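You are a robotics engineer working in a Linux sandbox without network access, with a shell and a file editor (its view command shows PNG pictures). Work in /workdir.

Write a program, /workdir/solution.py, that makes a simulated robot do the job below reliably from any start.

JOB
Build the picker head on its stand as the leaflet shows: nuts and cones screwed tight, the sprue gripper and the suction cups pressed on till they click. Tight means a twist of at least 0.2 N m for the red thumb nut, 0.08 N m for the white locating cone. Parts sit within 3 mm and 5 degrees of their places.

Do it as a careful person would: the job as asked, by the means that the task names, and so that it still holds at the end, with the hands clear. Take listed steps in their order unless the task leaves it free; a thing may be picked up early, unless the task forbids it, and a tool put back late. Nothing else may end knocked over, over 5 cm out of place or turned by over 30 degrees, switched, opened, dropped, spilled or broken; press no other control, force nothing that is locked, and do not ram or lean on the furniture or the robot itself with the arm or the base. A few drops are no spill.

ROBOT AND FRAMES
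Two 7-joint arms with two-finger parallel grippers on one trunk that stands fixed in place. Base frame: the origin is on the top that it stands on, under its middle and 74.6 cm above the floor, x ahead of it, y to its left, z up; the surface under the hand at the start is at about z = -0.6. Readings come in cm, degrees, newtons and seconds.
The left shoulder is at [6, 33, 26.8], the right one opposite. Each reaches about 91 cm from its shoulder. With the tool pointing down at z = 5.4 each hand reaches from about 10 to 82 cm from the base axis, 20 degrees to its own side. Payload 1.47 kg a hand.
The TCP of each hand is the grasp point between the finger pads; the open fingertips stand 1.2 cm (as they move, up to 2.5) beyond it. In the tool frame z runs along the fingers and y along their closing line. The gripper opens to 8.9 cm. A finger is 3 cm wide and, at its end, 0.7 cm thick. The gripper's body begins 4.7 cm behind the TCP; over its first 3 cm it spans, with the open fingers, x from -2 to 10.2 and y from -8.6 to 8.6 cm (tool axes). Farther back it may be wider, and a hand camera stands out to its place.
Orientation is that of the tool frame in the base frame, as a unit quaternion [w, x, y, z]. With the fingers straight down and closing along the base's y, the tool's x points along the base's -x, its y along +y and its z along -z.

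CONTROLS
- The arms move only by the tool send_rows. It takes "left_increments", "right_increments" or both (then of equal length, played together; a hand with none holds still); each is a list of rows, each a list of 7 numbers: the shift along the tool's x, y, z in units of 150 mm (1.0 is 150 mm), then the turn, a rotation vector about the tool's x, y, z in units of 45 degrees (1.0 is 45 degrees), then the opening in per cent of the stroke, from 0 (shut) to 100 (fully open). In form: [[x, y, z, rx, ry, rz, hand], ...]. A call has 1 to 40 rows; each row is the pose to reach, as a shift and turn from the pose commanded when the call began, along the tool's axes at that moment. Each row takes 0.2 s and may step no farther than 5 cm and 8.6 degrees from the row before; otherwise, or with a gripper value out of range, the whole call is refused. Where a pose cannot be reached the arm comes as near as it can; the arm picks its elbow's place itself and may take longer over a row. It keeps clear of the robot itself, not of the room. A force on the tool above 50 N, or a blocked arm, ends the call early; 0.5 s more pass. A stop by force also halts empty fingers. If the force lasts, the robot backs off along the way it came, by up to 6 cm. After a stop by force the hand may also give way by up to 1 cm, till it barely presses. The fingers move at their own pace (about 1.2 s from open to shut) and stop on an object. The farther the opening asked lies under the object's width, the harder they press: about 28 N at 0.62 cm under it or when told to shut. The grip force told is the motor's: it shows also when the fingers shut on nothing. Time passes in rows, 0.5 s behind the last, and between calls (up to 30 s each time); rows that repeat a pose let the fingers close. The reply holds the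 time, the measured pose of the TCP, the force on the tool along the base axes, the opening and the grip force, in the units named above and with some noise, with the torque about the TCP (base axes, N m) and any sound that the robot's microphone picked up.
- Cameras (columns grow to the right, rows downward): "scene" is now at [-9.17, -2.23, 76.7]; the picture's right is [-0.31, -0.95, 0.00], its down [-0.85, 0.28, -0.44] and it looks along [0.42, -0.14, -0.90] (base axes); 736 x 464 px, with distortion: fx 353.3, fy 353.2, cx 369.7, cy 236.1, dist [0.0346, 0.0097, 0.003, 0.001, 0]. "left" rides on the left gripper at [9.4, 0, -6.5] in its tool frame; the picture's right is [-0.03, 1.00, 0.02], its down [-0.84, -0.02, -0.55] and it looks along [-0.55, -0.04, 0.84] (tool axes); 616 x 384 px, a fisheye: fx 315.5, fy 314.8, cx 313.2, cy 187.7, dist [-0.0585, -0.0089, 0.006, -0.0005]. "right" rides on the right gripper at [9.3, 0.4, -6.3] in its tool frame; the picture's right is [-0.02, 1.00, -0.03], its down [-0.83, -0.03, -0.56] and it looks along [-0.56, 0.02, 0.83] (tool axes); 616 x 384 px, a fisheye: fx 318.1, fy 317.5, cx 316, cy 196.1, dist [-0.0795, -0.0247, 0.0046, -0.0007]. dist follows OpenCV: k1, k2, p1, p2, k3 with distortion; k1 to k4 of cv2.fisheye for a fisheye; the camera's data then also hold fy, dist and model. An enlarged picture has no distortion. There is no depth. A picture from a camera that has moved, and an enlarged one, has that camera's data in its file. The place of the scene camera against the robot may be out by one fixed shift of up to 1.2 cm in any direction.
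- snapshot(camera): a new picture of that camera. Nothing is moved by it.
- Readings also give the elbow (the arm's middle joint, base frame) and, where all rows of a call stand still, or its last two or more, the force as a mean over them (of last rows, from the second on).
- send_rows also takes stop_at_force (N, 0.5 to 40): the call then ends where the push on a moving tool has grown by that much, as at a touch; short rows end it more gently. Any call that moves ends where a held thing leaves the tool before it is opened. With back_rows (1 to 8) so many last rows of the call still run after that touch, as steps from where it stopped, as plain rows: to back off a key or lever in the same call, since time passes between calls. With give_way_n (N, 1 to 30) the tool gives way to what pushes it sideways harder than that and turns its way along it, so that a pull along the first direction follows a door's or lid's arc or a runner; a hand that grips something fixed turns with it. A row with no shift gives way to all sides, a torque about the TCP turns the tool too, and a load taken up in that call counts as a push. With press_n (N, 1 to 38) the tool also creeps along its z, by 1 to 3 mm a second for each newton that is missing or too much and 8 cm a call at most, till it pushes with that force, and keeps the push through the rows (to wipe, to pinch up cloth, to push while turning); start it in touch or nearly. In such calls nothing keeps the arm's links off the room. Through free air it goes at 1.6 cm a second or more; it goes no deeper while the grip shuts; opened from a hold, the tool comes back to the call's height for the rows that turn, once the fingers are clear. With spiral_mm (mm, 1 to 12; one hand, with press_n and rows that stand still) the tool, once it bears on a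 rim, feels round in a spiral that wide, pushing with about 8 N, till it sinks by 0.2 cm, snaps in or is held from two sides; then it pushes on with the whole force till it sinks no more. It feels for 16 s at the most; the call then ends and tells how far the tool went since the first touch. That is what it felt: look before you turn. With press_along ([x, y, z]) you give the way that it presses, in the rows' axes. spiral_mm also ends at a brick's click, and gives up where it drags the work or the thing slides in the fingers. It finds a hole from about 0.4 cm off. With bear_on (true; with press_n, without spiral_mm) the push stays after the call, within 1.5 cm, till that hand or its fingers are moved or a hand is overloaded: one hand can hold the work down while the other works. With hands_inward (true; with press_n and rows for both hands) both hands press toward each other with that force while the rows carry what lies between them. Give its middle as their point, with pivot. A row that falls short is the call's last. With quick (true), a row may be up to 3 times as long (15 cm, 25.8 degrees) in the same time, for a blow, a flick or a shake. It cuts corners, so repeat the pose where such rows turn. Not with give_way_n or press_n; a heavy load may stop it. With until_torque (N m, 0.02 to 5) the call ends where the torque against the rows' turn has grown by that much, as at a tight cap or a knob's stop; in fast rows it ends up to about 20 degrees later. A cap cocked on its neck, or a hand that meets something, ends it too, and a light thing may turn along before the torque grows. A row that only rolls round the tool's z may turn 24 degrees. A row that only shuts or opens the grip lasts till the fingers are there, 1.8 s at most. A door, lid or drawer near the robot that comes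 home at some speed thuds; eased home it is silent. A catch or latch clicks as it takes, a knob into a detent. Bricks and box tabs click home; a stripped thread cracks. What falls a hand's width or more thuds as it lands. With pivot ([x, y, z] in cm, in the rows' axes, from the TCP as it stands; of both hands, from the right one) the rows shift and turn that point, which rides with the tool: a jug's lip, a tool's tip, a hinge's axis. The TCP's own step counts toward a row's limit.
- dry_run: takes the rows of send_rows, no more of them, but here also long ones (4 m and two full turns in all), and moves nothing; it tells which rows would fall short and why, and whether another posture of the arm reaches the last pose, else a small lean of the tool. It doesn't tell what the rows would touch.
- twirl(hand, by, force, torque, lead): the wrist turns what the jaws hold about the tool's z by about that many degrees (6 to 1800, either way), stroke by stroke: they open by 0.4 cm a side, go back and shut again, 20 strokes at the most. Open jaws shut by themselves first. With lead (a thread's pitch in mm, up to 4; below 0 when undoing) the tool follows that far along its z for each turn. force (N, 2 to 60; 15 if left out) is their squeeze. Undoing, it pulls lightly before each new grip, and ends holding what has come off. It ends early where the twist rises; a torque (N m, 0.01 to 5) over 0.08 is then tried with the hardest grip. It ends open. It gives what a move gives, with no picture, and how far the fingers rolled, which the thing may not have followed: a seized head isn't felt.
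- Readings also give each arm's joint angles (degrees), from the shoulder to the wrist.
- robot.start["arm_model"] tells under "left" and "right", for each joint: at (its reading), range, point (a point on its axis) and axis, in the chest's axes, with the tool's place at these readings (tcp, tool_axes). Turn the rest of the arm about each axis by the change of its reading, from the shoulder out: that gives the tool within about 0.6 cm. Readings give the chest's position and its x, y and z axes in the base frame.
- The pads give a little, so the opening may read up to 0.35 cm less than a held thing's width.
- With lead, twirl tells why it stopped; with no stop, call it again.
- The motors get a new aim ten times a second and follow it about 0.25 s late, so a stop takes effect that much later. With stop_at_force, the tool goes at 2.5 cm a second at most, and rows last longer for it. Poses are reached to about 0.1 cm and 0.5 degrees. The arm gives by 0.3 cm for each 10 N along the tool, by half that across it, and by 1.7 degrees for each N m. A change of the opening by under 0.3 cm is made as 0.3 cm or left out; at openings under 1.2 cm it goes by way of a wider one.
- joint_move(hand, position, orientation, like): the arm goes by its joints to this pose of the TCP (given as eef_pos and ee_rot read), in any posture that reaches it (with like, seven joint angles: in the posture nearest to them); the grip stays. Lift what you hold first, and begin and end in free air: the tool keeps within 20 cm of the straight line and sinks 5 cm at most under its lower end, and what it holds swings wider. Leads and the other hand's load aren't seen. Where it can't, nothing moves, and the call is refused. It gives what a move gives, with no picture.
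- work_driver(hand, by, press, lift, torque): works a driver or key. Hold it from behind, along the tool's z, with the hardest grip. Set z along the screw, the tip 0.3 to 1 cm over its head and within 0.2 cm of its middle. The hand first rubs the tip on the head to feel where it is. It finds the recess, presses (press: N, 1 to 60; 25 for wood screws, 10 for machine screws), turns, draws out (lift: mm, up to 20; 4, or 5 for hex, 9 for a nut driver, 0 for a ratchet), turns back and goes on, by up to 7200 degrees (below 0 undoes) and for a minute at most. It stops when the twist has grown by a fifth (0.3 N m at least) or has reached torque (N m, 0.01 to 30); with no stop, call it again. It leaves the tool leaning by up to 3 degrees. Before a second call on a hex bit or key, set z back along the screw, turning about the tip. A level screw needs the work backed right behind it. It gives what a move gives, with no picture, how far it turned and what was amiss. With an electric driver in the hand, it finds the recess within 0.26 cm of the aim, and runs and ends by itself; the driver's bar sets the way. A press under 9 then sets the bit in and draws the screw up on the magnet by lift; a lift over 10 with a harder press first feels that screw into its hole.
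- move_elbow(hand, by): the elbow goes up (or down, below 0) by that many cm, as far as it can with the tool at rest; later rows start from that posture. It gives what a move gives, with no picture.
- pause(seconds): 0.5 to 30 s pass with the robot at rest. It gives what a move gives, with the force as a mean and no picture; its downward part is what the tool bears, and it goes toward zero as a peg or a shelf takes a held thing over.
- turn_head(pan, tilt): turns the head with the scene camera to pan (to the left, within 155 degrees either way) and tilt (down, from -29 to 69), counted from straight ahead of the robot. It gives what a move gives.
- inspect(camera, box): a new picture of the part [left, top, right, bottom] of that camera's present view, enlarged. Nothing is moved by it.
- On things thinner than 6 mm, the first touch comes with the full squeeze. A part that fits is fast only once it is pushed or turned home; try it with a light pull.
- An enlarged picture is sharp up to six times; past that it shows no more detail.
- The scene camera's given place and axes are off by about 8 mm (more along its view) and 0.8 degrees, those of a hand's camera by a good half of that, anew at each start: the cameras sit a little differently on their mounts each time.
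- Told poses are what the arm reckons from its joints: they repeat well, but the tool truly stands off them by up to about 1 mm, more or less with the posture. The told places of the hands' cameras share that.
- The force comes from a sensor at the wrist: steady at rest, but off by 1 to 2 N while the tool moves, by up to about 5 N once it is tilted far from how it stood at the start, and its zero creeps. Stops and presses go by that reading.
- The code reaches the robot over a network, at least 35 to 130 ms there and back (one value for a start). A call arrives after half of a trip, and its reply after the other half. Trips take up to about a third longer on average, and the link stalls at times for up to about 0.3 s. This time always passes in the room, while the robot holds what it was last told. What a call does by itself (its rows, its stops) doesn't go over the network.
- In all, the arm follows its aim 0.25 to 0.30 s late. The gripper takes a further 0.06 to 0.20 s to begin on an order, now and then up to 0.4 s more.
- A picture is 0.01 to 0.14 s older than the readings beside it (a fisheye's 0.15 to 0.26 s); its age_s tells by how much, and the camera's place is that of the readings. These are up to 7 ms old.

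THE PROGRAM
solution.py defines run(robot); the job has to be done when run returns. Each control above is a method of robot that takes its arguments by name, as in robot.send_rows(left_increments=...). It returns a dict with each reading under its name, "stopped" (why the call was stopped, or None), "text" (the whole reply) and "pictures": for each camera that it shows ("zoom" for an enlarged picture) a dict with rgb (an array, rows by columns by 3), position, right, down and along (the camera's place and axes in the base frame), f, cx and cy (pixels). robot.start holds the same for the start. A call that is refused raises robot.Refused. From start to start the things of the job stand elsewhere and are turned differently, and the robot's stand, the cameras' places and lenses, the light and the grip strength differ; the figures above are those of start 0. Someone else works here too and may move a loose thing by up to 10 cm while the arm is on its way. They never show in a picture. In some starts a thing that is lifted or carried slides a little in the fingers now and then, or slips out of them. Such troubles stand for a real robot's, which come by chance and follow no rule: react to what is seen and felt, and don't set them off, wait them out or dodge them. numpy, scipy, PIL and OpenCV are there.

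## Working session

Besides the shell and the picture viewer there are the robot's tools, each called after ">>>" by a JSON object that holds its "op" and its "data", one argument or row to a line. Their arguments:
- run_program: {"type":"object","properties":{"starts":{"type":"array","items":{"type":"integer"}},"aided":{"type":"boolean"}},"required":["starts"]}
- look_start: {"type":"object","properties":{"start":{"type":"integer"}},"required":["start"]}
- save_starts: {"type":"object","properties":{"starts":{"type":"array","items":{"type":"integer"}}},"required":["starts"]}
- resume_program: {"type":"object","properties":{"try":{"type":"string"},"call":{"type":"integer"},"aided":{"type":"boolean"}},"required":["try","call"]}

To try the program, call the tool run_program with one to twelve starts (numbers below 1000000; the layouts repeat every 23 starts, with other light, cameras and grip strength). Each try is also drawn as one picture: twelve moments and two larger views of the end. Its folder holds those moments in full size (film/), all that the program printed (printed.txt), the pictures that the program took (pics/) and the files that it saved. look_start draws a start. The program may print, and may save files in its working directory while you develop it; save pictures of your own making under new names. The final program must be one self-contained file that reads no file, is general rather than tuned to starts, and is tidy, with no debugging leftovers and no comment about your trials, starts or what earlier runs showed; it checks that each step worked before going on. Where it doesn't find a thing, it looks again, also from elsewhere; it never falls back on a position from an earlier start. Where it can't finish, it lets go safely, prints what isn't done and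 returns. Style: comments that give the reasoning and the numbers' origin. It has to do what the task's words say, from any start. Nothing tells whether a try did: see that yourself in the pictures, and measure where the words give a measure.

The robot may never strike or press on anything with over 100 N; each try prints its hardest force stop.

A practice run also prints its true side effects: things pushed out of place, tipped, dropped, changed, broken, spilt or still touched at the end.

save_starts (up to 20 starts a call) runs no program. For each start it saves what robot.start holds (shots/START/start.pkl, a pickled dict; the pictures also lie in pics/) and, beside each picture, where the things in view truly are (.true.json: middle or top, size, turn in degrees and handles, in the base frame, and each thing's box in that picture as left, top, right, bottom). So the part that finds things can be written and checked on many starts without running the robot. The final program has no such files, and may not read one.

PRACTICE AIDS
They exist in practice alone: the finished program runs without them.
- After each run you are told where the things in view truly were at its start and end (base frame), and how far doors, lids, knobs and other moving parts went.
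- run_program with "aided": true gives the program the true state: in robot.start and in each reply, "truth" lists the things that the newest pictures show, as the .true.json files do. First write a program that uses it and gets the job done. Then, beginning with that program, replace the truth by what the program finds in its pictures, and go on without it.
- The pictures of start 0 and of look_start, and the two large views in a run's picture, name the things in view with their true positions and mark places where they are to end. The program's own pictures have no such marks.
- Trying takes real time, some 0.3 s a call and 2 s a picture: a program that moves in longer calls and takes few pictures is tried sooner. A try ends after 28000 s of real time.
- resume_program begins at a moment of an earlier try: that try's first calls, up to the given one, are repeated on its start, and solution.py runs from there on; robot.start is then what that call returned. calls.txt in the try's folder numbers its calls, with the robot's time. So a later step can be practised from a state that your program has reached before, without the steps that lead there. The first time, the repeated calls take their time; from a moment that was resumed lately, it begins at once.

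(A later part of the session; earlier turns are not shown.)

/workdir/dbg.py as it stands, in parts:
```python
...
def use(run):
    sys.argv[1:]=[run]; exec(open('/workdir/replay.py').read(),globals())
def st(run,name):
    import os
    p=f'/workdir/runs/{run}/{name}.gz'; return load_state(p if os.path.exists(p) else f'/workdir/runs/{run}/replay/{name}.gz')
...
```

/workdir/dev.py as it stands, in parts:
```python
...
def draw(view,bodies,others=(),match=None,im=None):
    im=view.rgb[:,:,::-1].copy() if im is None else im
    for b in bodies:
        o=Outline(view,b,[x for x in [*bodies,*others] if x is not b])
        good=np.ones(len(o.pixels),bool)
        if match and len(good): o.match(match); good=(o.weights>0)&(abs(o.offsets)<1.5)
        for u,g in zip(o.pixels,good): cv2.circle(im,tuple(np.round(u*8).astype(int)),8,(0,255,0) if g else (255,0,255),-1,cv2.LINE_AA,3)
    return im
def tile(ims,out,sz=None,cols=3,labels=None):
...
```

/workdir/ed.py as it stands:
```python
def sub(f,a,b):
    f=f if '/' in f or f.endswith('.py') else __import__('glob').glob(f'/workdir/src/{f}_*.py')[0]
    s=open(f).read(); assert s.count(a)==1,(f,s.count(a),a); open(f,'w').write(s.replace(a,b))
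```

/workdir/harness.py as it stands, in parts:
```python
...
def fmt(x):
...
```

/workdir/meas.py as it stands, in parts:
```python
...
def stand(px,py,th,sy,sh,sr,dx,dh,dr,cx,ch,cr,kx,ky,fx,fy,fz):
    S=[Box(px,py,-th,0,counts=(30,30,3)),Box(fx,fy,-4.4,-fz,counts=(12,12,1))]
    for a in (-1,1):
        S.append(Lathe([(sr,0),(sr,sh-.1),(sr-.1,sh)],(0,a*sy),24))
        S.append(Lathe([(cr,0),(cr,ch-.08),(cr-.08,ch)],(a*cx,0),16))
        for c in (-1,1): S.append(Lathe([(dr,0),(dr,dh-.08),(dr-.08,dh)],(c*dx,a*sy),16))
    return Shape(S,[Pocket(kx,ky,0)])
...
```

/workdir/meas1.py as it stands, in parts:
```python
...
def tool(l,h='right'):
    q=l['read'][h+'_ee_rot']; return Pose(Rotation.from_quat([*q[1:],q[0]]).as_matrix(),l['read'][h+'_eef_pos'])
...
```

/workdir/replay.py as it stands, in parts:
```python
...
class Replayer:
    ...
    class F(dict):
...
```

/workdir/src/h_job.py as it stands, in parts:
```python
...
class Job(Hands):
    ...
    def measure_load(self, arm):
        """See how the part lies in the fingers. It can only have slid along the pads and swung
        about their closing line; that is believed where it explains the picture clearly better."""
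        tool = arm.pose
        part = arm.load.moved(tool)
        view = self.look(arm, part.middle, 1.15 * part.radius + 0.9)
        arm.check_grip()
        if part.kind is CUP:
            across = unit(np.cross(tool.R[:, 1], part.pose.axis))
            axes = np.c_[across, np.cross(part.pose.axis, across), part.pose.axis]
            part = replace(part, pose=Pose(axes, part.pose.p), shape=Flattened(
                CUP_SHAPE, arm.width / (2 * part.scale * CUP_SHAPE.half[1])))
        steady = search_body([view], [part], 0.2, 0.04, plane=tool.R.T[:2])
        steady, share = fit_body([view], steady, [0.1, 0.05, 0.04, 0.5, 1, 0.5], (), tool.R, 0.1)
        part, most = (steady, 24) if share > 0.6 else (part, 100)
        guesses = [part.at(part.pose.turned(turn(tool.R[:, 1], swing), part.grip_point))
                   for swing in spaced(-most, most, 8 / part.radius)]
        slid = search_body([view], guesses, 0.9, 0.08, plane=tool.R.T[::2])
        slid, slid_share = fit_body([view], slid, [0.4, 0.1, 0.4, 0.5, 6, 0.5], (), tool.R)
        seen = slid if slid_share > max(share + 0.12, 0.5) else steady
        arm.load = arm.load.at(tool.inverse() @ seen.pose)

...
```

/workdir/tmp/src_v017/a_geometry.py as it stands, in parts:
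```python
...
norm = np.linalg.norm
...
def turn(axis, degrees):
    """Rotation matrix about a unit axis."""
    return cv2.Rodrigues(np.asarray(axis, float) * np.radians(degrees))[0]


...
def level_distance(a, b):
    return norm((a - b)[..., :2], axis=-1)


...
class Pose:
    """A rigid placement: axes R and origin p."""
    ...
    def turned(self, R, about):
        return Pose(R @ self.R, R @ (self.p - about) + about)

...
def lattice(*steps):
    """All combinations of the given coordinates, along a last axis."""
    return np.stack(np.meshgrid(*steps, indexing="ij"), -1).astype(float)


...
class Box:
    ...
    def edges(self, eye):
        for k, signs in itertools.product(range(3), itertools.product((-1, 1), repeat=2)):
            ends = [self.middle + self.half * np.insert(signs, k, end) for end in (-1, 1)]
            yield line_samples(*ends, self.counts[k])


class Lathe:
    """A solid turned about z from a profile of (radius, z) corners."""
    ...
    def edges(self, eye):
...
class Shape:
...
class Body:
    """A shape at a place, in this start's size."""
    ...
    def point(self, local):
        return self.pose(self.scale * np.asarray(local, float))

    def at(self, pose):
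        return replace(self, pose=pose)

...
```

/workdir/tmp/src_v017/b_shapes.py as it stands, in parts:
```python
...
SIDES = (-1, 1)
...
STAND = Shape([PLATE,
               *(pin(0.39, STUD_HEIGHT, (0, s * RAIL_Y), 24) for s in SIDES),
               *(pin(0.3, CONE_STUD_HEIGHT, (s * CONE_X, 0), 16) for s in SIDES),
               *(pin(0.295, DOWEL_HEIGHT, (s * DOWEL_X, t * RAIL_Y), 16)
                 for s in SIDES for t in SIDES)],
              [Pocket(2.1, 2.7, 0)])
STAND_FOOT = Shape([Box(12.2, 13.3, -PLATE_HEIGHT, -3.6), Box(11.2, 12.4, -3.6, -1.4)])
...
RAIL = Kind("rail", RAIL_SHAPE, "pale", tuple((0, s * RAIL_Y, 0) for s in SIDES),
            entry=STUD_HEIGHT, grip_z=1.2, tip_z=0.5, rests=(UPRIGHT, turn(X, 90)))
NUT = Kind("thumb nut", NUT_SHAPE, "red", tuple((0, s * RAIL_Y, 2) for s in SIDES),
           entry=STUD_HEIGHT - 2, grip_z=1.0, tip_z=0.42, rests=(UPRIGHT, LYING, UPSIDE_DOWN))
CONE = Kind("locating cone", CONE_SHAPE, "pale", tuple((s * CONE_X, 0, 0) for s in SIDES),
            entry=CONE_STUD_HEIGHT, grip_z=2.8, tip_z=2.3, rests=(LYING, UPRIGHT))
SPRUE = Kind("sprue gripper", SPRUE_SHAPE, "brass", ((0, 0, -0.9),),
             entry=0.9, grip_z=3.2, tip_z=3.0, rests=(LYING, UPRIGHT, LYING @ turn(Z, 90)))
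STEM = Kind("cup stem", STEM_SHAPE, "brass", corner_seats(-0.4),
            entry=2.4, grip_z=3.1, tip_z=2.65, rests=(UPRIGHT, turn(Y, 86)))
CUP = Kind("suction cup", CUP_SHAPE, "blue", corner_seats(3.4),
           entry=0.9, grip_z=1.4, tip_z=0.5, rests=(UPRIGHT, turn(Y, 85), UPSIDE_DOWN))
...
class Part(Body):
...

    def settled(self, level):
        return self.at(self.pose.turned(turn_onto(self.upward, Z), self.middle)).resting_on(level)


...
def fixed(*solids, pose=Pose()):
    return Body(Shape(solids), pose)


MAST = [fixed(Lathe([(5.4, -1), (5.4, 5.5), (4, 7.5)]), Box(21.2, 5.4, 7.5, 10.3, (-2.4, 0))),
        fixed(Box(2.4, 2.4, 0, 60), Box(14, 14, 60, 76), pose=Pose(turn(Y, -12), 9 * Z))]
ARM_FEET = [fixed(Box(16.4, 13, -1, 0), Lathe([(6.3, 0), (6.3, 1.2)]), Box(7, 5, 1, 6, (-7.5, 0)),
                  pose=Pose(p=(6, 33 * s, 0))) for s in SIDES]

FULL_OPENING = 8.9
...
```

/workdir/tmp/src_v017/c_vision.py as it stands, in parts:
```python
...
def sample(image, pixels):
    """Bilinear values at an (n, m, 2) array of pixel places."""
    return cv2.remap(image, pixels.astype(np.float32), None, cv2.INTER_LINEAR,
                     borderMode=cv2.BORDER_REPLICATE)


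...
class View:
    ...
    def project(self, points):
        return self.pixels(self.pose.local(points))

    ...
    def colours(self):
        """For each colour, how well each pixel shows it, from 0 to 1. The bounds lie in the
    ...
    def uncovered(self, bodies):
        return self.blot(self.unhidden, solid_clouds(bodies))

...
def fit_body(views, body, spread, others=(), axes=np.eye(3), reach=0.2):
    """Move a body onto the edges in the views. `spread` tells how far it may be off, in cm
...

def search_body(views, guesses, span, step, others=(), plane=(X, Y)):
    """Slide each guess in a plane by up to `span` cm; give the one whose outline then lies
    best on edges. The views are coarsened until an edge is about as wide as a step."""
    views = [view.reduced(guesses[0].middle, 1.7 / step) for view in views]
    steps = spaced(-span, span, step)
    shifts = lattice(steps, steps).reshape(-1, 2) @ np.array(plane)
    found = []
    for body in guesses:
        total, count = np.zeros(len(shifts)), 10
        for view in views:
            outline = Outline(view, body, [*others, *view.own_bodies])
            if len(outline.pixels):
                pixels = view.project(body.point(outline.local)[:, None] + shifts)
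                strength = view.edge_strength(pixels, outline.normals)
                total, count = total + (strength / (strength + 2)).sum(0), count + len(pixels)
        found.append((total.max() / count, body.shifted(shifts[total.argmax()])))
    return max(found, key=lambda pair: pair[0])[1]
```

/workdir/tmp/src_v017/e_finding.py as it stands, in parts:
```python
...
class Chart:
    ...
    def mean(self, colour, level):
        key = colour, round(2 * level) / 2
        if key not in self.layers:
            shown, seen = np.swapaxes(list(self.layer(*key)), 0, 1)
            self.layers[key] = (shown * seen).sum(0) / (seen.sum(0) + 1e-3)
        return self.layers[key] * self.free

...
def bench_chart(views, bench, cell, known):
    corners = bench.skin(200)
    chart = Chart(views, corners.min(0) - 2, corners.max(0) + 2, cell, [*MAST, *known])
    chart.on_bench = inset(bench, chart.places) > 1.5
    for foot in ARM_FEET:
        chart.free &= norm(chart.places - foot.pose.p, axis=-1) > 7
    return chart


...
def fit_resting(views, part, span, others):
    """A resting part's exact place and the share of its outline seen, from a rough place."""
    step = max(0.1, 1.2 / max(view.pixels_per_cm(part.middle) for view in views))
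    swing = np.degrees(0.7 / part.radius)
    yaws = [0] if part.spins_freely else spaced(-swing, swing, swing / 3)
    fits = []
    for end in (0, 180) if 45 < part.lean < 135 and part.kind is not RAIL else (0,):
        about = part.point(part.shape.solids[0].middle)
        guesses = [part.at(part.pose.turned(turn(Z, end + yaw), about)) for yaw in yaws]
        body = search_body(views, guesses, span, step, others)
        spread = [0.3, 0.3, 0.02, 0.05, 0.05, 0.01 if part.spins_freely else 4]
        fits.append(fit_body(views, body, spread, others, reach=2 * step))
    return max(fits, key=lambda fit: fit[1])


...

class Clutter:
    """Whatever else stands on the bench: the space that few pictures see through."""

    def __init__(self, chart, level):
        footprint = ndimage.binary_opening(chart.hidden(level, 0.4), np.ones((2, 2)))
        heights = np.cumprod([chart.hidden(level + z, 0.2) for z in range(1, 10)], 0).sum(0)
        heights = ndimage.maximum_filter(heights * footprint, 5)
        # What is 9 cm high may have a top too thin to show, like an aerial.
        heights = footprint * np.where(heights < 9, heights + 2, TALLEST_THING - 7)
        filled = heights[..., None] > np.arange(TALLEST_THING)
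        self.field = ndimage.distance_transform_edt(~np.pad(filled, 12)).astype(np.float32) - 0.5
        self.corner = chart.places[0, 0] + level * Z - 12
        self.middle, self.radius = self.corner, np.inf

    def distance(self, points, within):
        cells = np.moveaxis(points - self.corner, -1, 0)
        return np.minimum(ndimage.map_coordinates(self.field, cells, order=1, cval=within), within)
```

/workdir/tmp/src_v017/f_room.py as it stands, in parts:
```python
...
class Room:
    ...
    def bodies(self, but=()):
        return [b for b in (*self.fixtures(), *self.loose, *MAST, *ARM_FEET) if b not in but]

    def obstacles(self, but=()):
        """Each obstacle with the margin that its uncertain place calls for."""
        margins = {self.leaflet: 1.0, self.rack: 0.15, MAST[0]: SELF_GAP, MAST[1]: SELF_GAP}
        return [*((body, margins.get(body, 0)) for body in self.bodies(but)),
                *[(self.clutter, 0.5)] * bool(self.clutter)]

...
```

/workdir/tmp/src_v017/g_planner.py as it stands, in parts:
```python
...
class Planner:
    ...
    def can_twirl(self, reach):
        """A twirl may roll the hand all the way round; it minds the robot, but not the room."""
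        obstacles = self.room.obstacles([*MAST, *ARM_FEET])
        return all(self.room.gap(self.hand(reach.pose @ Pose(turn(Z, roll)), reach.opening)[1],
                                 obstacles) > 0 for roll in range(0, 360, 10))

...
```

>>> {"op": "run_program", "data": {
  "starts": [0,1,3,5,7,10],
  "aided": true
}}

```text
start 0: the program ran to its end; ended at 736 s after 450 calls; force stops 0; side effects: none; picture: runs/018_start0/film.png
truly, at the start (base frame, cm): aluminium rail middle [12.2, -12.2, 0.4], turned -62.0 degrees; aluminium rail middle [39.9, 1.8, 0.4], turned 99.0 degrees; brass cup stem middle [44.2, -32.7, 1.7], turned 104.0 degrees; brass cup stem middle [25.2, -52.1, 1.7], turned -31.0 degrees; brass cup stem middle [26.0, -38.4, 1.7], turned 128.0 degrees; brass cup stem middle [38.0, -29.2, 1.7], turned 24.0 degrees; red thumb nut middle [25.7, -26.3, 0.2], turned 30.0 degrees; white locating cone middle [37.6, -18.0, 0.4], turned 56.0 degrees; red thumb nut middle [16.0, -46.4, 0.2], turned 168.0 degrees; white locating cone middle [31.0, -2.9, 0.4], turned 62.0 degrees; blue suction cup middle [22.6, 14.0, 0.6], turned 105.0 degrees; blue suction cup middle [31.7, -28.3, 0.6], turned 29.0 degrees; blue suction cup middle [21.8, -8.9, 0.6], turned -5.0 degrees; blue suction cup middle [29.4, -42.8, 0.6], turned -91.0 degrees; sprue gripper middle [37.3, -56.9, 0.4], turned -48.0 degrees; leaflet middle [58.9, -7.8, 13.4], turned -96.0 degrees
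truly, at the end (base frame, cm): aluminium rail middle [32.6, -19.0, 4.8], turned -92.0 degrees; aluminium rail middle [23.0, -18.7, 4.8], turned 87.0 degrees; brass cup stem middle [44.2, -32.7, 1.7], turned 104.0 degrees; brass cup stem middle [25.2, -52.1, 1.7], turned -31.0 degrees; brass cup stem middle [26.0, -38.4, 1.7], turned 128.0 degrees; brass cup stem middle [29.9, -17.1, 4.6], turned 157.0 degrees; red thumb nut middle [27.4, -11.6, 0.5], turned -64.0 degrees; white locating cone middle [40.6, -24.0, 0.4], turned -103.0 degrees; red thumb nut middle [16.0, -46.4, 0.2], turned 168.0 degrees; white locating cone middle [24.4, 7.0, 0.4], turned -83.0 degrees; blue suction cup middle [21.7, -4.1, 0.6], turned -53.0 degrees; blue suction cup middle [31.7, -28.3, 0.6], turned 29.0 degrees; blue suction cup middle [21.8, -8.9, 0.6], turned -3.0 degrees; blue suction cup middle [25.2, -15.3, 6.6], turned -19.0 degrees; sprue gripper middle [29.0, -16.6, 6.1], turned 168.0 degrees; leaflet middle [58.9, -7.8, 13.4], turned -96.0 degrees
The picker head is built.

start 1: the program ran to its end; ended at 681 s after 438 calls; force stops 0; side effects: none; picture: runs/018_start1/film.png
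truly, at the start (base frame, cm): aluminium rail middle [21.9, 6.2, 0.4], turned -109.0 degrees; aluminium rail middle [49.1, 11.1, 0.4], turned 166.0 degrees; brass cup stem middle [31.2, -32.5, 1.8], turned 77.0 degrees; brass cup stem middle [34.3, -45.2, 1.8], turned 149.0 degrees; brass cup stem middle [14.5, -41.5, 1.8], turned 171.0 degrees; brass cup stem middle [40.3, -16.4, 1.8], turned 96.0 degrees; red thumb nut middle [32.8, -39.5, 0.2], turned 39.0 degrees; white locating cone middle [31.6, 28.8, 0.4], turned -84.0 degrees; red thumb nut middle [16.4, -19.4, 0.2], turned -174.0 degrees; white locating cone middle [15.2, 25.5, 0.4], turned -129.0 degrees; blue suction cup middle [39.3, -49.2, 0.6], turned 171.0 degrees; blue suction cup middle [11.9, 18.3, 0.6], turned -27.0 degrees; blue suction cup middle [9.2, -13.9, 0.6], turned -27.0 degrees; blue suction cup middle [20.3, -28.6, 0.6], turned 146.0 degrees; sprue gripper middle [28.8, -28.0, 0.4], turned 13.0 degrees; leaflet middle [57.4, -18.1, 13.6], turned -78.0 degrees
truly, at the end (base frame, cm): 
The picker head is built.

start 3: the program ran to its end; ended at 869 s after 510 calls; force stops 0; side effects: none; picture: runs/018_start3/film.png
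truly, at the start (base frame, cm): aluminium rail middle [34.4, 3.9, 0.1], turned -109.0 degrees; aluminium rail middle [44.4, 0.5, 0.1], turned 103.0 degrees; brass cup stem middle [31.8, -62.5, 1.4], turned -140.0 degrees; brass cup stem middle [16.1, -8.2, 1.4], turned -161.0 degrees; brass cup stem middle [21.2, -35.5, 1.4], turned 77.0 degrees; brass cup stem middle [21.6, -42.3, 1.4], turned 96.0 degrees; red thumb nut middle [26.4, -7.8, -0.1], turned -118.0 degrees; white locating cone middle [25.4, -29.2, 0.1], turned 19.0 degrees; red thumb nut middle [38.6, -19.0, -0.1], turned -103.0 degrees; white locating cone middle [20.8, 18.5, 0.1], turned -145.0 degrees; blue suction cup middle [27.4, -47.3, 0.3], turned -11.0 degrees; blue suction cup middle [17.0, 9.3, 0.3], turned 174.0 degrees; blue suction cup middle [13.6, -18.6, 0.3], turned -134.0 degrees; blue suction cup middle [33.1, -56.2, 0.3], turned 94.0 degrees; sprue gripper middle [23.2, 5.7, 0.1], turned -89.0 degrees; stem rack middle [38.5, -38.9, 0.5], turned -87.0 degrees
truly, at the end (base frame, cm): aluminium rail middle [30.9, -19.1, 4.3], turned -93.0 degrees; aluminium rail middle [21.6, -18.6, 4.3], turned 87.0 degrees; brass cup stem middle [23.7, -16.0, 4.2], turned -179.0 degrees; brass cup stem middle [16.1, -8.2, 1.4], turned -161.0 degrees; brass cup stem middle [21.2, -35.5, 1.4], turned 77.0 degrees; brass cup stem middle [21.6, -42.3, 1.4], turned 96.0 degrees; red thumb nut middle [25.9, -7.4, -0.1], turned -129.0 degrees; white locating cone middle [28.3, -11.1, 1.9], turned 111.0 degrees; red thumb nut middle [28.4, -1.8, 0.3], turned -90.0 degrees; white locating cone middle [26.4, -21.8, 4.3], turned 99.0 degrees; blue suction cup middle [27.4, -47.3, 0.3], turned -11.0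 degrees; blue suction cup middle [45.4, -28.2, 0.3], turned 120.0 degrees; blue suction cup middle [13.6, -18.6, 0.3], turned -134.0 degrees; blue suction cup middle [15.6, -11.7, 0.3], turned 16.0 degrees; sprue gripper middle [24.8, -20.3, 5.3], turned -81.0 degrees; leaflet middle [59.7, -23.0, 12.2], turned -92.0 degrees
Trying again: the locating cone left the fingers.
The picker head is built.

start 5: the program ran to its end; ended at 592 s after 381 calls; force stops 0; side effects: none; picture: runs/018_start5/film.png
truly, at the start (base frame, cm): aluminium rail middle [41.4, 17.8, 0.5], turned -99.0 degrees; aluminium rail middle [20.3, 17.9, 0.5], turned -75.0 degrees; brass cup stem middle [40.0, -21.9, 2.0], turned -10.0 degrees; brass cup stem middle [48.9, -46.5, 2.0], turned -177.0 degrees; brass cup stem middle [37.1, -17.1, 2.0], turned -79.0 degrees; brass cup stem middle [24.8, -49.4, 2.0], turned -27.0 degrees; red thumb nut middle [32.9, -62.4, 0.3], turned -152.0 degrees; white locating cone middle [38.7, -1.2, 0.5], turned -100.0 degrees; red thumb nut middle [14.1, -24.1, 0.3], turned 126.0 degrees; white locating cone middle [11.7, -16.1, 0.5], turned -14.0 degrees; blue suction cup middle [28.6, -6.9, 0.8], turned 20.0 degrees; blue suction cup middle [22.6, -33.9, 0.8], turned 155.0 degrees; blue suction cup middle [39.0, -10.0, 0.8], turned 55.0 degrees; blue suction cup middle [29.0, -39.4, 0.8], turned -50.0 degrees; sprue gripper middle [16.3, -42.0, 0.5], turned 178.0 degrees; leaflet middle [59.1, -17.3, 12.8], turned -99.0 degrees
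truly, at the end (base frame, cm): aluminium rail middle [32.0, -18.2, 5.2], turned -90.0 degrees; aluminium rail middle [35.4, -22.3, 5.9], turned -161.0 degrees; brass cup stem middle [41.0, -24.7, 0.4], turned 17.0 degrees; brass cup stem middle [48.9, -46.5, 2.0], turned -177.0 degrees; brass cup stem middle [15.4, -9.2, 0.3], turned 32.0 degrees; brass cup stem middle [24.8, -49.4, 2.0], turned -27.0 degrees; red thumb nut middle [35.5, -1.3, 0.3], turned -14.0 degrees; white locating cone middle [43.9, -1.6, 0.5], turned 175.0 degrees; red thumb nut middle [14.1, -24.1, 0.3], turned 126.0 degrees; white locating cone middle [27.8, 4.5, 0.5], turned -161.0 degrees; blue suction cup middle [26.2, -2.3, 0.8], turned 28.0 degrees; blue suction cup middle [28.1, -15.4, 5.4], turned 156.0 degrees; blue suction cup middle [23.4, -4.6, 0.8], turned -160.0 degrees; blue suction cup middle [29.0, -39.4, 0.8], turned -50.0 degrees; sprue gripper middle [16.3, -42.0, 0.5], turned 178.0 degrees; leaflet middle [59.1, -17.3, 12.8], turned -99.0 degrees
The picker head is built.

start 7: the program ran to its end; ended at 671 s after 438 calls; force stops 0; side effects: none; picture: runs/018_start7/film.png
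truly, at the start (base frame, cm): aluminium rail middle [30.5, 4.9, 0.3], turned -101.0 degrees; aluminium rail middle [25.2, -11.2, 0.3], turned -2.0 degrees; brass cup stem middle [30.6, -32.9, 1.7], turned -12.0 degrees; brass cup stem middle [39.4, -28.3, 1.7], turned 140.0 degrees; brass cup stem middle [32.8, -51.6, 1.7], turned -174.0 degrees; brass cup stem middle [19.5, -42.4, 1.7], turned 172.0 degrees; red thumb nut middle [35.8, -43.7, 0.1], turned 107.0 degrees; white locating cone middle [39.6, 0.1, 0.3], turned 18.0 degrees; red thumb nut middle [24.2, -62.9, 0.1], turned -102.0 degrees; white locating cone middle [23.7, -3.3, 0.3], turned -124.0 degrees; blue suction cup middle [21.8, -49.5, 0.6], turned -166.0 degrees; blue suction cup middle [41.6, -18.6, 0.6], turned -125.0 degrees; blue suction cup middle [17.9, 21.9, 0.6], turned 65.0 degrees; blue suction cup middle [43.0, -26.2, 0.6], turned -178.0 degrees; sprue gripper middle [30.6, -64.7, 0.3], turned -89.0 degrees; leaflet middle [59.1, -23.4, 13.4], turned -87.0 degrees
truly, at the end (base frame, cm): aluminium rail middle [32.9, -25.2, 4.8], turned -85.0 degrees; aluminium rail middle [23.2, -25.9, 4.8], turned -86.0 degrees; brass cup stem middle [25.7, -28.8, 4.6], turned -161.0 degrees; brass cup stem middle [39.4, -28.3, 1.7], turned 140.0 degrees; brass cup stem middle [32.8, -51.6, 1.7], turned -174.0 degrees; brass cup stem middle [19.5, -42.4, 1.7], turned 172.0 degrees; red thumb nut middle [26.2, -25.1, 5.0], turned -126.0 degrees; white locating cone middle [39.6, 0.1, 0.3], turned 18.0 degrees; red thumb nut middle [39.0, -42.4, 0.6], turned 32.0 degrees; white locating cone middle [29.3, -0.1, 0.3], turned -39.0 degrees; blue suction cup middle [21.8, -49.5, 0.6], turned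 -166.0 degrees; blue suction cup middle [30.1, -29.1, 4.9], turned -103.0 degrees; blue suction cup middle [31.8, -50.1, 0.5], turned 143.0 degrees; blue suction cup middle [43.0, -26.2, 0.6], turned -178.0 degrees; sprue gripper middle [27.9, -22.5, 5.4], turned 69.0 degrees; leaflet middle [59.1, -23.4, 13.4], turned -87.0 degrees
The picker head is built.

start 10: the program ran to its end; ended at 740 s after 430 calls; force stops 0; side effects: none; picture: runs/018_start10/film.png
truly, at the start (base frame, cm): aluminium rail middle [32.0, -0.8, 0.7], turned -49.0 degrees; aluminium rail middle [10.7, 4.2, 0.7], turned 111.0 degrees; brass cup stem middle [38.4, -19.3, 2.1], turned 73.0 degrees; brass cup stem middle [30.0, -55.7, 2.1], turned -14.0 degrees; brass cup stem middle [46.0, -31.2, 2.1], turned -156.0 degrees; brass cup stem middle [30.4, -33.7, 2.1], turned 118.0 degrees; red thumb nut middle [6.0, 22.8, 0.5], turned 37.0 degrees; white locating cone middle [41.8, 20.3, 0.7], turned -166.0 degrees; red thumb nut middle [22.4, -20.5, 0.5], turned 174.0 degrees; white locating cone middle [22.2, 16.2, 0.7], turned -168.0 degrees; blue suction cup middle [31.8, -17.1, 1.0], turned -45.0 degrees; blue suction cup middle [47.5, -35.9, 1.0], turned -126.0 degrees; blue suction cup middle [22.8, -45.1, 1.0], turned 147.0 degrees; blue suction cup middle [18.8, -24.3, 1.0], turned 3.0 degrees; sprue gripper middle [14.1, -14.3, 0.7], turned -95.0 degrees; stem rack middle [37.4, -37.0, 1.1], turned -81.0 degrees
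truly, at the end (base frame, cm): aluminium rail middle [27.8, -10.4, 5.1], turned -84.0 degrees; aluminium rail middle [18.3, -11.3, 5.1], turned 96.0 degrees; brass cup stem middle [38.4, -19.3, 2.1], turned 73.0 degrees; brass cup stem middle [30.0, -55.7, 2.1], turned -14.0 degrees; brass cup stem middle [21.4, 5.2, 0.6], turned -31.0 degrees; brass cup stem middle [30.4, -33.7, 2.1], turned 118.0 degrees; red thumb nut middle [6.0, 22.8, 0.5], turned 37.0 degrees; white locating cone middle [41.8, 20.3, 0.7], turned -166.0 degrees; red thumb nut middle [23.0, -10.7, 4.5], turned 111.0 degrees; white locating cone middle [24.0, -25.1, 0.7], turned -12.0 degrees; blue suction cup middle [31.8, -17.1, 1.0], turned -45.0 degrees; blue suction cup middle [21.2, -3.3, 1.0], turned 160.0 degrees; blue suction cup middle [22.8, -45.1, 1.0], turned 147.0 degrees; blue suction cup middle [18.8, -24.3, 1.0], turned 5.0 degrees; sprue gripper middle [16.0, -18.3, 1.0], turned 56.0 degrees; leaflet middle [54.0, -2.7, 12.6], turned -87.0 degrees
The picker head is built.
```

```bash
cd /workdir; cat > tmp/s2.py <<'E'
exec(open('/workdir/dbg.py').read()); use('017_start0')
I=[]
for s in (0,1,3,5,7,10):
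    j=st(f'018_start{s}','c1'); I.append(j.case[1][1].rgb[:,:,::-1]); print(s,len(j.case[1]))
tile(I,'tmp/v.png',480,3)
E
python3 tmp/s2.py
```

```text
0 4
1 4
3 4
5 4
7 4
10 4
```

View /workdir/tmp/v.png

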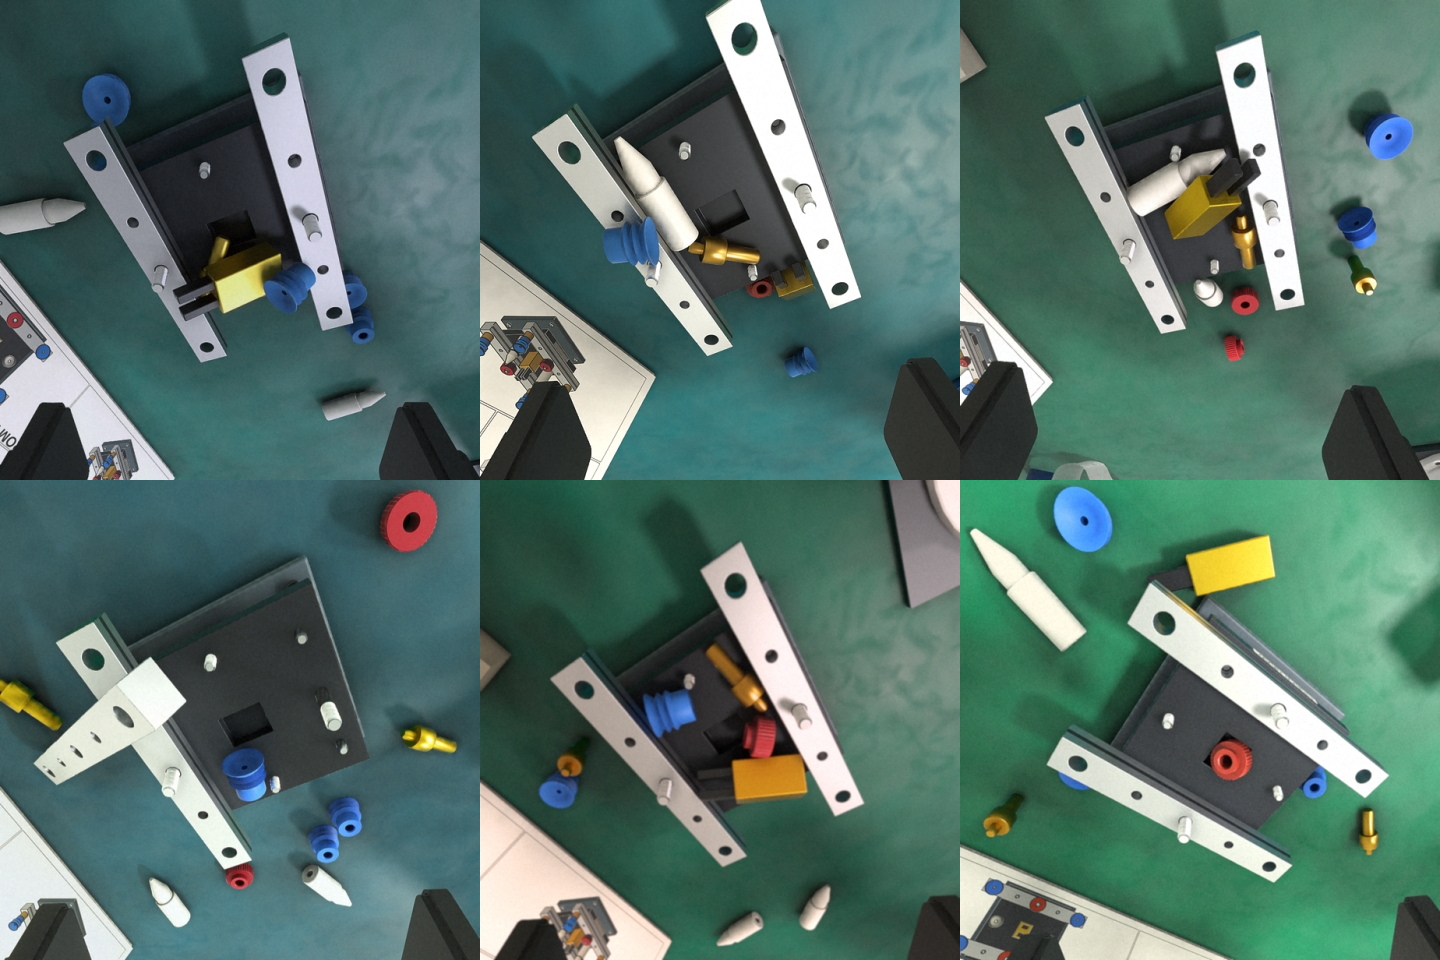

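```bash
cd /workdir && cat > tmp/e7.py <<'E'
from ed import sub
sub('c','''    """Slide each guess in a plane by up to `span` cm; give the one whose outline then lies
    best on edges.''','''    """Slide each guess along some axes by up to `span` cm; give the one whose outline then lies
    best on edges.''')
sub('c','others=(), plane=(X, Y)):','others=(), axes=(X, Y)):')
sub('c','lattice(steps, steps).reshape(-1, 2) @ np.array(plane)','lattice(*[steps] * len(axes)).reshape(-1, len(axes)) @ np.array(axes)')
sub('h','plane=tool.R.T[:2]','axes=tool.R.T[:2]')
sub('h','plane=tool.R.T[::2]','axes=tool.R.T[::2]')
sub('e','''class Clutter:''','''class Haze:
    """How well pictures agree on a part's colour at each point in space. It serves to find a
    dropped part, which may lie on or against anything."""

    def __init__(self, views, kind, known):
        self.views, self.kind, self.known = views, kind, known
        hiding = [body for body in known if body.shape not in (STAND, STAND_FOOT, ARM_FOOT)]
        alike = [body for body in hiding if getattr(body, "kind", kind).colour == kind.colour]
        # A pixel that a known thing covers speaks neither for the part nor against it.
        self.images = [np.maximum(view.colours[kind.colour] * view.uncovered(alike),
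                                  0.35 * (1 - view.uncovered(hiding))) for view in views]

    def __call__(self, points):
        return np.mean([sample(image, view.project(points))
                        for view, image in zip(self.views, self.images)], 0)

    def peaks(self, low, high, is_possible):
        """The places in a box where the colour is densest, the best first."""
        points = lattice(*(np.arange(a, b, 0.5) for a, b in zip(low, high)))
        haze = ndimage.gaussian_filter([self(plane) for plane in points], 1.3)
        tops = (haze == ndimage.maximum_filter(haze, 11)) & (haze > 0.4) & is_possible(points)
        return list(points[tops][np.argsort(-haze[tops])])

    def part_at(self, place, scale):
        """The part at a peak, and the share of its outline seen. Many random attitudes each creep
        to where they fill the colour best; the edges then choose among them."""
        shape, random, count = self.kind.shape, np.random.default_rng(0), 300
        skin = scale * (shape.solids[0].skin(0.9) - shape.middle)
        turns = Rotation.random(count, random).as_matrix()
        places, merits = np.tile(place, (count, 1)), np.zeros(count)
        for size in np.geomspace(1.5, 0.1, 120):
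            twists = random.normal(0, size / norm(shape.half), (count, 3))
            new_turns = Rotation.from_rotvec(twists).as_matrix() @ turns
            new_places = places + random.normal(0, size / 2, (count, 3))
            merit = self(skin @ new_turns.transpose(0, 2, 1) + new_places[:, None]).mean(1)
            k = merit > merits
            turns[k], places[k], merits[k] = new_turns[k], new_places[k], merit[k]
        guesses = [Part(shape, Pose(turns[k], places[k]) @ Pose(p=-scale * shape.middle), scale,
                        self.kind) for k in np.argsort(-merits)[:120]]
        found = [search_body(self.views, guesses[k::8], 0.45, 0.15, self.known, (X, Y, Z))
                 for k in range(8)]
        spread = [0.5] * 3 + [20] * 3
        best = max((fit_body(self.views, part, spread, self.known, reach=0.4) for part in found),
                   key=lambda fit: fit[1])[0]
        return fit_body(self.views, best, spread, self.known)


class Clutter:''')
sub('b','''ARM_FEET = [fixed(Box(16.4, 13, -1, 0), Lathe([(6.3, 0), (6.3, 1.2)]), Box(7, 5, 1, 6, (-7.5, 0)),
                  pose=Pose(p=(6, 33 * s, 0))) for s in SIDES]
''','''ARM_FOOT = Shape([Box(16.4, 13, -1, 0), Lathe([(6.3, 0), (6.3, 1.2)])])
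ARM_FEET = [Body(ARM_FOOT, Pose(p=(6, 33 * s, 0))) for s in SIDES]
ARM_PLUGS = [fixed(Box(7, 7, 0, 6, (-7.5, 0)), pose=foot.pose) for foot in ARM_FEET]
ROBOT_BASE = [*MAST, *ARM_FEET, *ARM_PLUGS]
''')
sub('e','cell, [*MAST, *known])','cell, [*MAST, *ARM_PLUGS, *known])')
sub('f','*self.loose, *MAST, *ARM_FEET)','*self.loose, *ROBOT_BASE)')
sub('g','self.room.obstacles([*MAST, *ARM_FEET])','self.room.obstacles(ROBOT_BASE)')
E
PYTHONPATH=. python3 tmp/e7.py; cat > tmp/s3.py <<'E'
import sys; S=sys.argv[1:]
exec(open('/workdir/dbg.py').read()); use('017_start0')
NAMES={'rail':RAIL,'nut':NUT,'cone':CONE,'gripper':SPRUE,'stem':STEM,'cup':CUP}
I=[];Lb=[];F={}
for s in S:
  seen=[]
  for c in ('c0','c1'):
    j=st(f'018_start{s}',c); wide,close,T=j.case; room=j.room
    for t in T:
        K=NAMES.get(t['name'].split()[-1]); p=np.array(t['centre'])
        if not K or level_distance(p,room.stand.middle)>11 or any(norm(b.middle-p)<.5 for b in room.built+room.loose) or any(norm(q-p)<.3 for q in seen): continue
        seen.append(p); t0=time.time()
        H=Haze(close,K,room.bodies()); m=room.stand.middle*[1,1,0]+room.level*Z
        P=H.peaks(m-[12,12,0],m+12,lambda x:True)
        k=int(np.argmin([norm(q-p) for q in P])) if P else None
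        if k is None: print(s,c,K.name,'no peak'); continue
        part,share=H.part_at(P[k],room.scale); F[s,c,len(seen)]=(K.name,part.pose.R,part.pose.p)
        print(s,c,K.name,fmt(p),'peak',k,'of',len(P),fmt(P[k]-p),'err',fmt(part.middle-p),fmt(part.lean),fmt(share),round(time.time()-t0),flush=True)
        v=close[1]; im=draw(v,[part],room.bodies()); u=v.project(p).astype(int).clip(100,516); I.append(im[u[1]-100:u[1]+100,u[0]-100:u[0]+100]); Lb.append(f'{s}{c} {share:.2f}')
tile(I,f'tmp/v{S[0]}.png',200,7,Lb); pickle.dump(F,open(f'tmp/stray{S[0]}.pkl','wb'))
E
export OMP_NUM_THREADS=1; (timeout 560 python3 tmp/s3.py 0 1 3 > tmp/o1.txt 2>&1 &  timeout 560 python3 tmp/s3.py 5 7 10 > tmp/o2.txt 2>&1; wait); cat tmp/o1.txt tmp/o2.txt
```

```text
0 c0 cup stem [30.10 -17.80 4.60] peak 0 of 1 [-0.32 0.51 0.22] err [0.00 0.08 -0.05] 81.21 0.67 5
0 c0 thumb nut [27.40 -11.60 0.50] peak 0 of 1 [-0.12 0.31 0.32] err [0.05 -0.00 -0.01] 48.04 0.87 3
0 c1 cup stem [29.90 -17.10 4.60] peak 0 of 1 [-1.62 0.81 1.22] err [-0.88 1.07 2.49] 158.70 0.22 5
0 c1 suction cup [25.20 -15.30 6.60] peak 0 of 1 [0.08 0.01 -0.28] err [0.06 0.07 -0.04] 46.78 0.80 5
0 c1 sprue gripper [29.00 -16.60 6.10] peak 0 of 1 [-0.72 0.31 -0.28] err [0.89 -0.04 -2.42] 155.14 0.48 5
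3 c0 cup stem [24.10 -16.90 4.20] peak 0 of 1 [0.18 -0.44 -0.04] err [0.07 0.02 -0.16] 79.84 0.68 5
3 c0 locating cone [25.20 -20.80 4.90] peak 0 of 9 [1.08 0.46 -0.24] err [0.06 -0.01 -0.04] 78.22 0.84 5
3 c1 cup stem [23.70 -16.00 4.20] peak 0 of 1 [2.58 -3.34 -0.04] err [1.67 -2.94 0.78] 118.39 0.31 5
3 c1 locating cone [28.30 -11.10 1.90] peak 1 of 6 [-0.02 0.26 -0.24] err [0.11 -0.09 -0.07] 50.79 0.85 4
3 c1 locating cone [26.40 -21.80 4.30] peak 0 of 6 [1.38 -0.04 -0.14] err [1.83 0.37 0.16] 68.49 0.45 5
3 c1 sprue gripper [24.80 -20.30 5.30] peak 0 of 1 [1.48 0.96 -1.14] err [0.03 0.03 -0.05] 65.20 0.86 5
5 c0 rail [35.40 -22.30 5.90] peak 0 of 12 [-0.55 -0.46 0.53] err [0.02 0.07 0.01] 36.37 0.87 6
5 c1 suction cup [28.10 -15.40 5.40] peak 0 of 2 [-0.25 -0.36 0.03] err [0.00 0.01 -0.01] 86.36 0.88 5
7 c0 cup stem [26.40 -27.60 4.60] peak 0 of 1 [0.21 0.59 -0.30] err [0.02 -0.00 0.01] 90.27 0.58 4
7 c0 suction cup [30.40 -26.10 5.00] peak 0 of 1 [0.21 0.09 0.30] err [0.03 -0.03 0.02] 87.19 0.81 5
7 c1 cup stem [25.70 -28.80 4.60] peak 1 of 2 [-0.09 0.29 0.20] err [-0.04 -0.01 -0.07] 81.81 0.63 4
7 c1 thumb nut [26.20 -25.10 5.00] peak 0 of 2 [-0.09 0.09 -0.20] err [-0.06 0.02 0.09] 85.16 0.67 5
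7 c1 suction cup [30.10 -29.10 4.90] peak 0 of 1 [0.01 0.09 -0.10] err [0.02 -0.00 0.06] 86.72 0.76 5
7 c1 sprue gripper [27.90 -22.50 5.40] peak 0 of 2 [-1.79 0.99 -0.60] err [-2.20 0.93 -0.02] 90.18 0.61 5
10 c0 thumb nut [23.00 -10.70 4.50] peak 0 of 1 [0.06 0.34 -0.28] err [0.04 0.06 0.03] 149.71 0.77 4
10 c0 suction cup [21.20 -3.30 1.00] peak 0 of 1 [0.36 0.44 -0.28] err [0.13 0.10 -0.14] 178.77 0.67 4
10 c1 sprue gripper [16.00 -18.30 1.00] peak 0 of 1 [-1.44 0.94 0.72] err [-1.98 1.35 -0.13] 91.13 0.55 5
```

```bash
cd /workdir && cat > tmp/e8.py <<'E'
from ed import sub
sub('e','''        spread = [0.5] * 3 + [20] * 3
        best = max((fit_body(self.views, part, spread, self.known, reach=0.4) for part in found),
                   key=lambda fit: fit[1])[0]
        return fit_body(self.views, best, spread, self.known)
''','''        for reach in (0.4, 0.25):
            part, share = max((fit_body(self.views, part, [0.5] * 3 + [20] * 3, self.known, reach=reach)
                               for part in found), key=lambda fit: fit[1])
            found = [part, part.swung(180, part.pose.R[:, 0])]
        return part, share
''')
sub('e','''        about = part.point(part.shape.solids[0].middle)
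        guesses = [part.at(part.pose.turned(turn(Z, end + yaw), about)) for yaw in yaws]
        body = search_body(views, guesses, span, step, others)
''','''        body = search_body(views, [part.swung(end + yaw) for yaw in yaws], span, step, others)
''')
sub('b','''    def settled(self, level):''','''    def swung(self, degrees, axis=Z):
        """Turned about the middle of its main piece, the one that bears its colour."""
        about = self.point(self.shape.solids[0].middle)
        return self.at(self.pose.turned(turn(axis, degrees), about))

    def settled(self, level):''')
E
PYTHONPATH=. python3 tmp/e8.py; export OMP_NUM_THREADS=1; (timeout 560 python3 tmp/s3.py 0 1 3 > tmp/o1.txt 2>&1 &  timeout 560 python3 tmp/s3.py 5 7 10 > tmp/o2.txt 2>&1; wait); cat tmp/o1.txt tmp/o2.txt | sed 's/\[.*err//' | grep "sprue\|stem"; python3 -c "
import cv2,numpy as np
cv2.imwrite('tmp/v.png',np.vstack([cv2.imread('tmp/v0.png'),cv2.imread('tmp/v5.png')]))"
```

```text
0 c0 cup stem  [0.00 0.08 -0.05] 81.20 0.67 5
0 c1 cup stem  [-0.90 1.09 2.51] 157.87 0.22 5
0 c1 sprue gripper  [0.88 -0.04 -2.42] 155.15 0.47 5
3 c0 cup stem  [0.07 0.02 -0.16] 79.84 0.67 5
3 c1 cup stem  [1.66 -2.94 0.78] 118.07 0.32 5
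3 c1 sprue gripper  [0.03 0.03 -0.05] 65.20 0.86 5
7 c0 cup stem  [0.02 -0.00 0.01] 90.26 0.58 5
7 c1 cup stem  [-0.04 -0.01 -0.07] 81.81 0.63 5
7 c1 sprue gripper  [0.06 0.06 0.00] 89.46 0.74 5
10 c1 sprue gripper  [0.00 0.01 -0.08] 89.03 0.86 5
```

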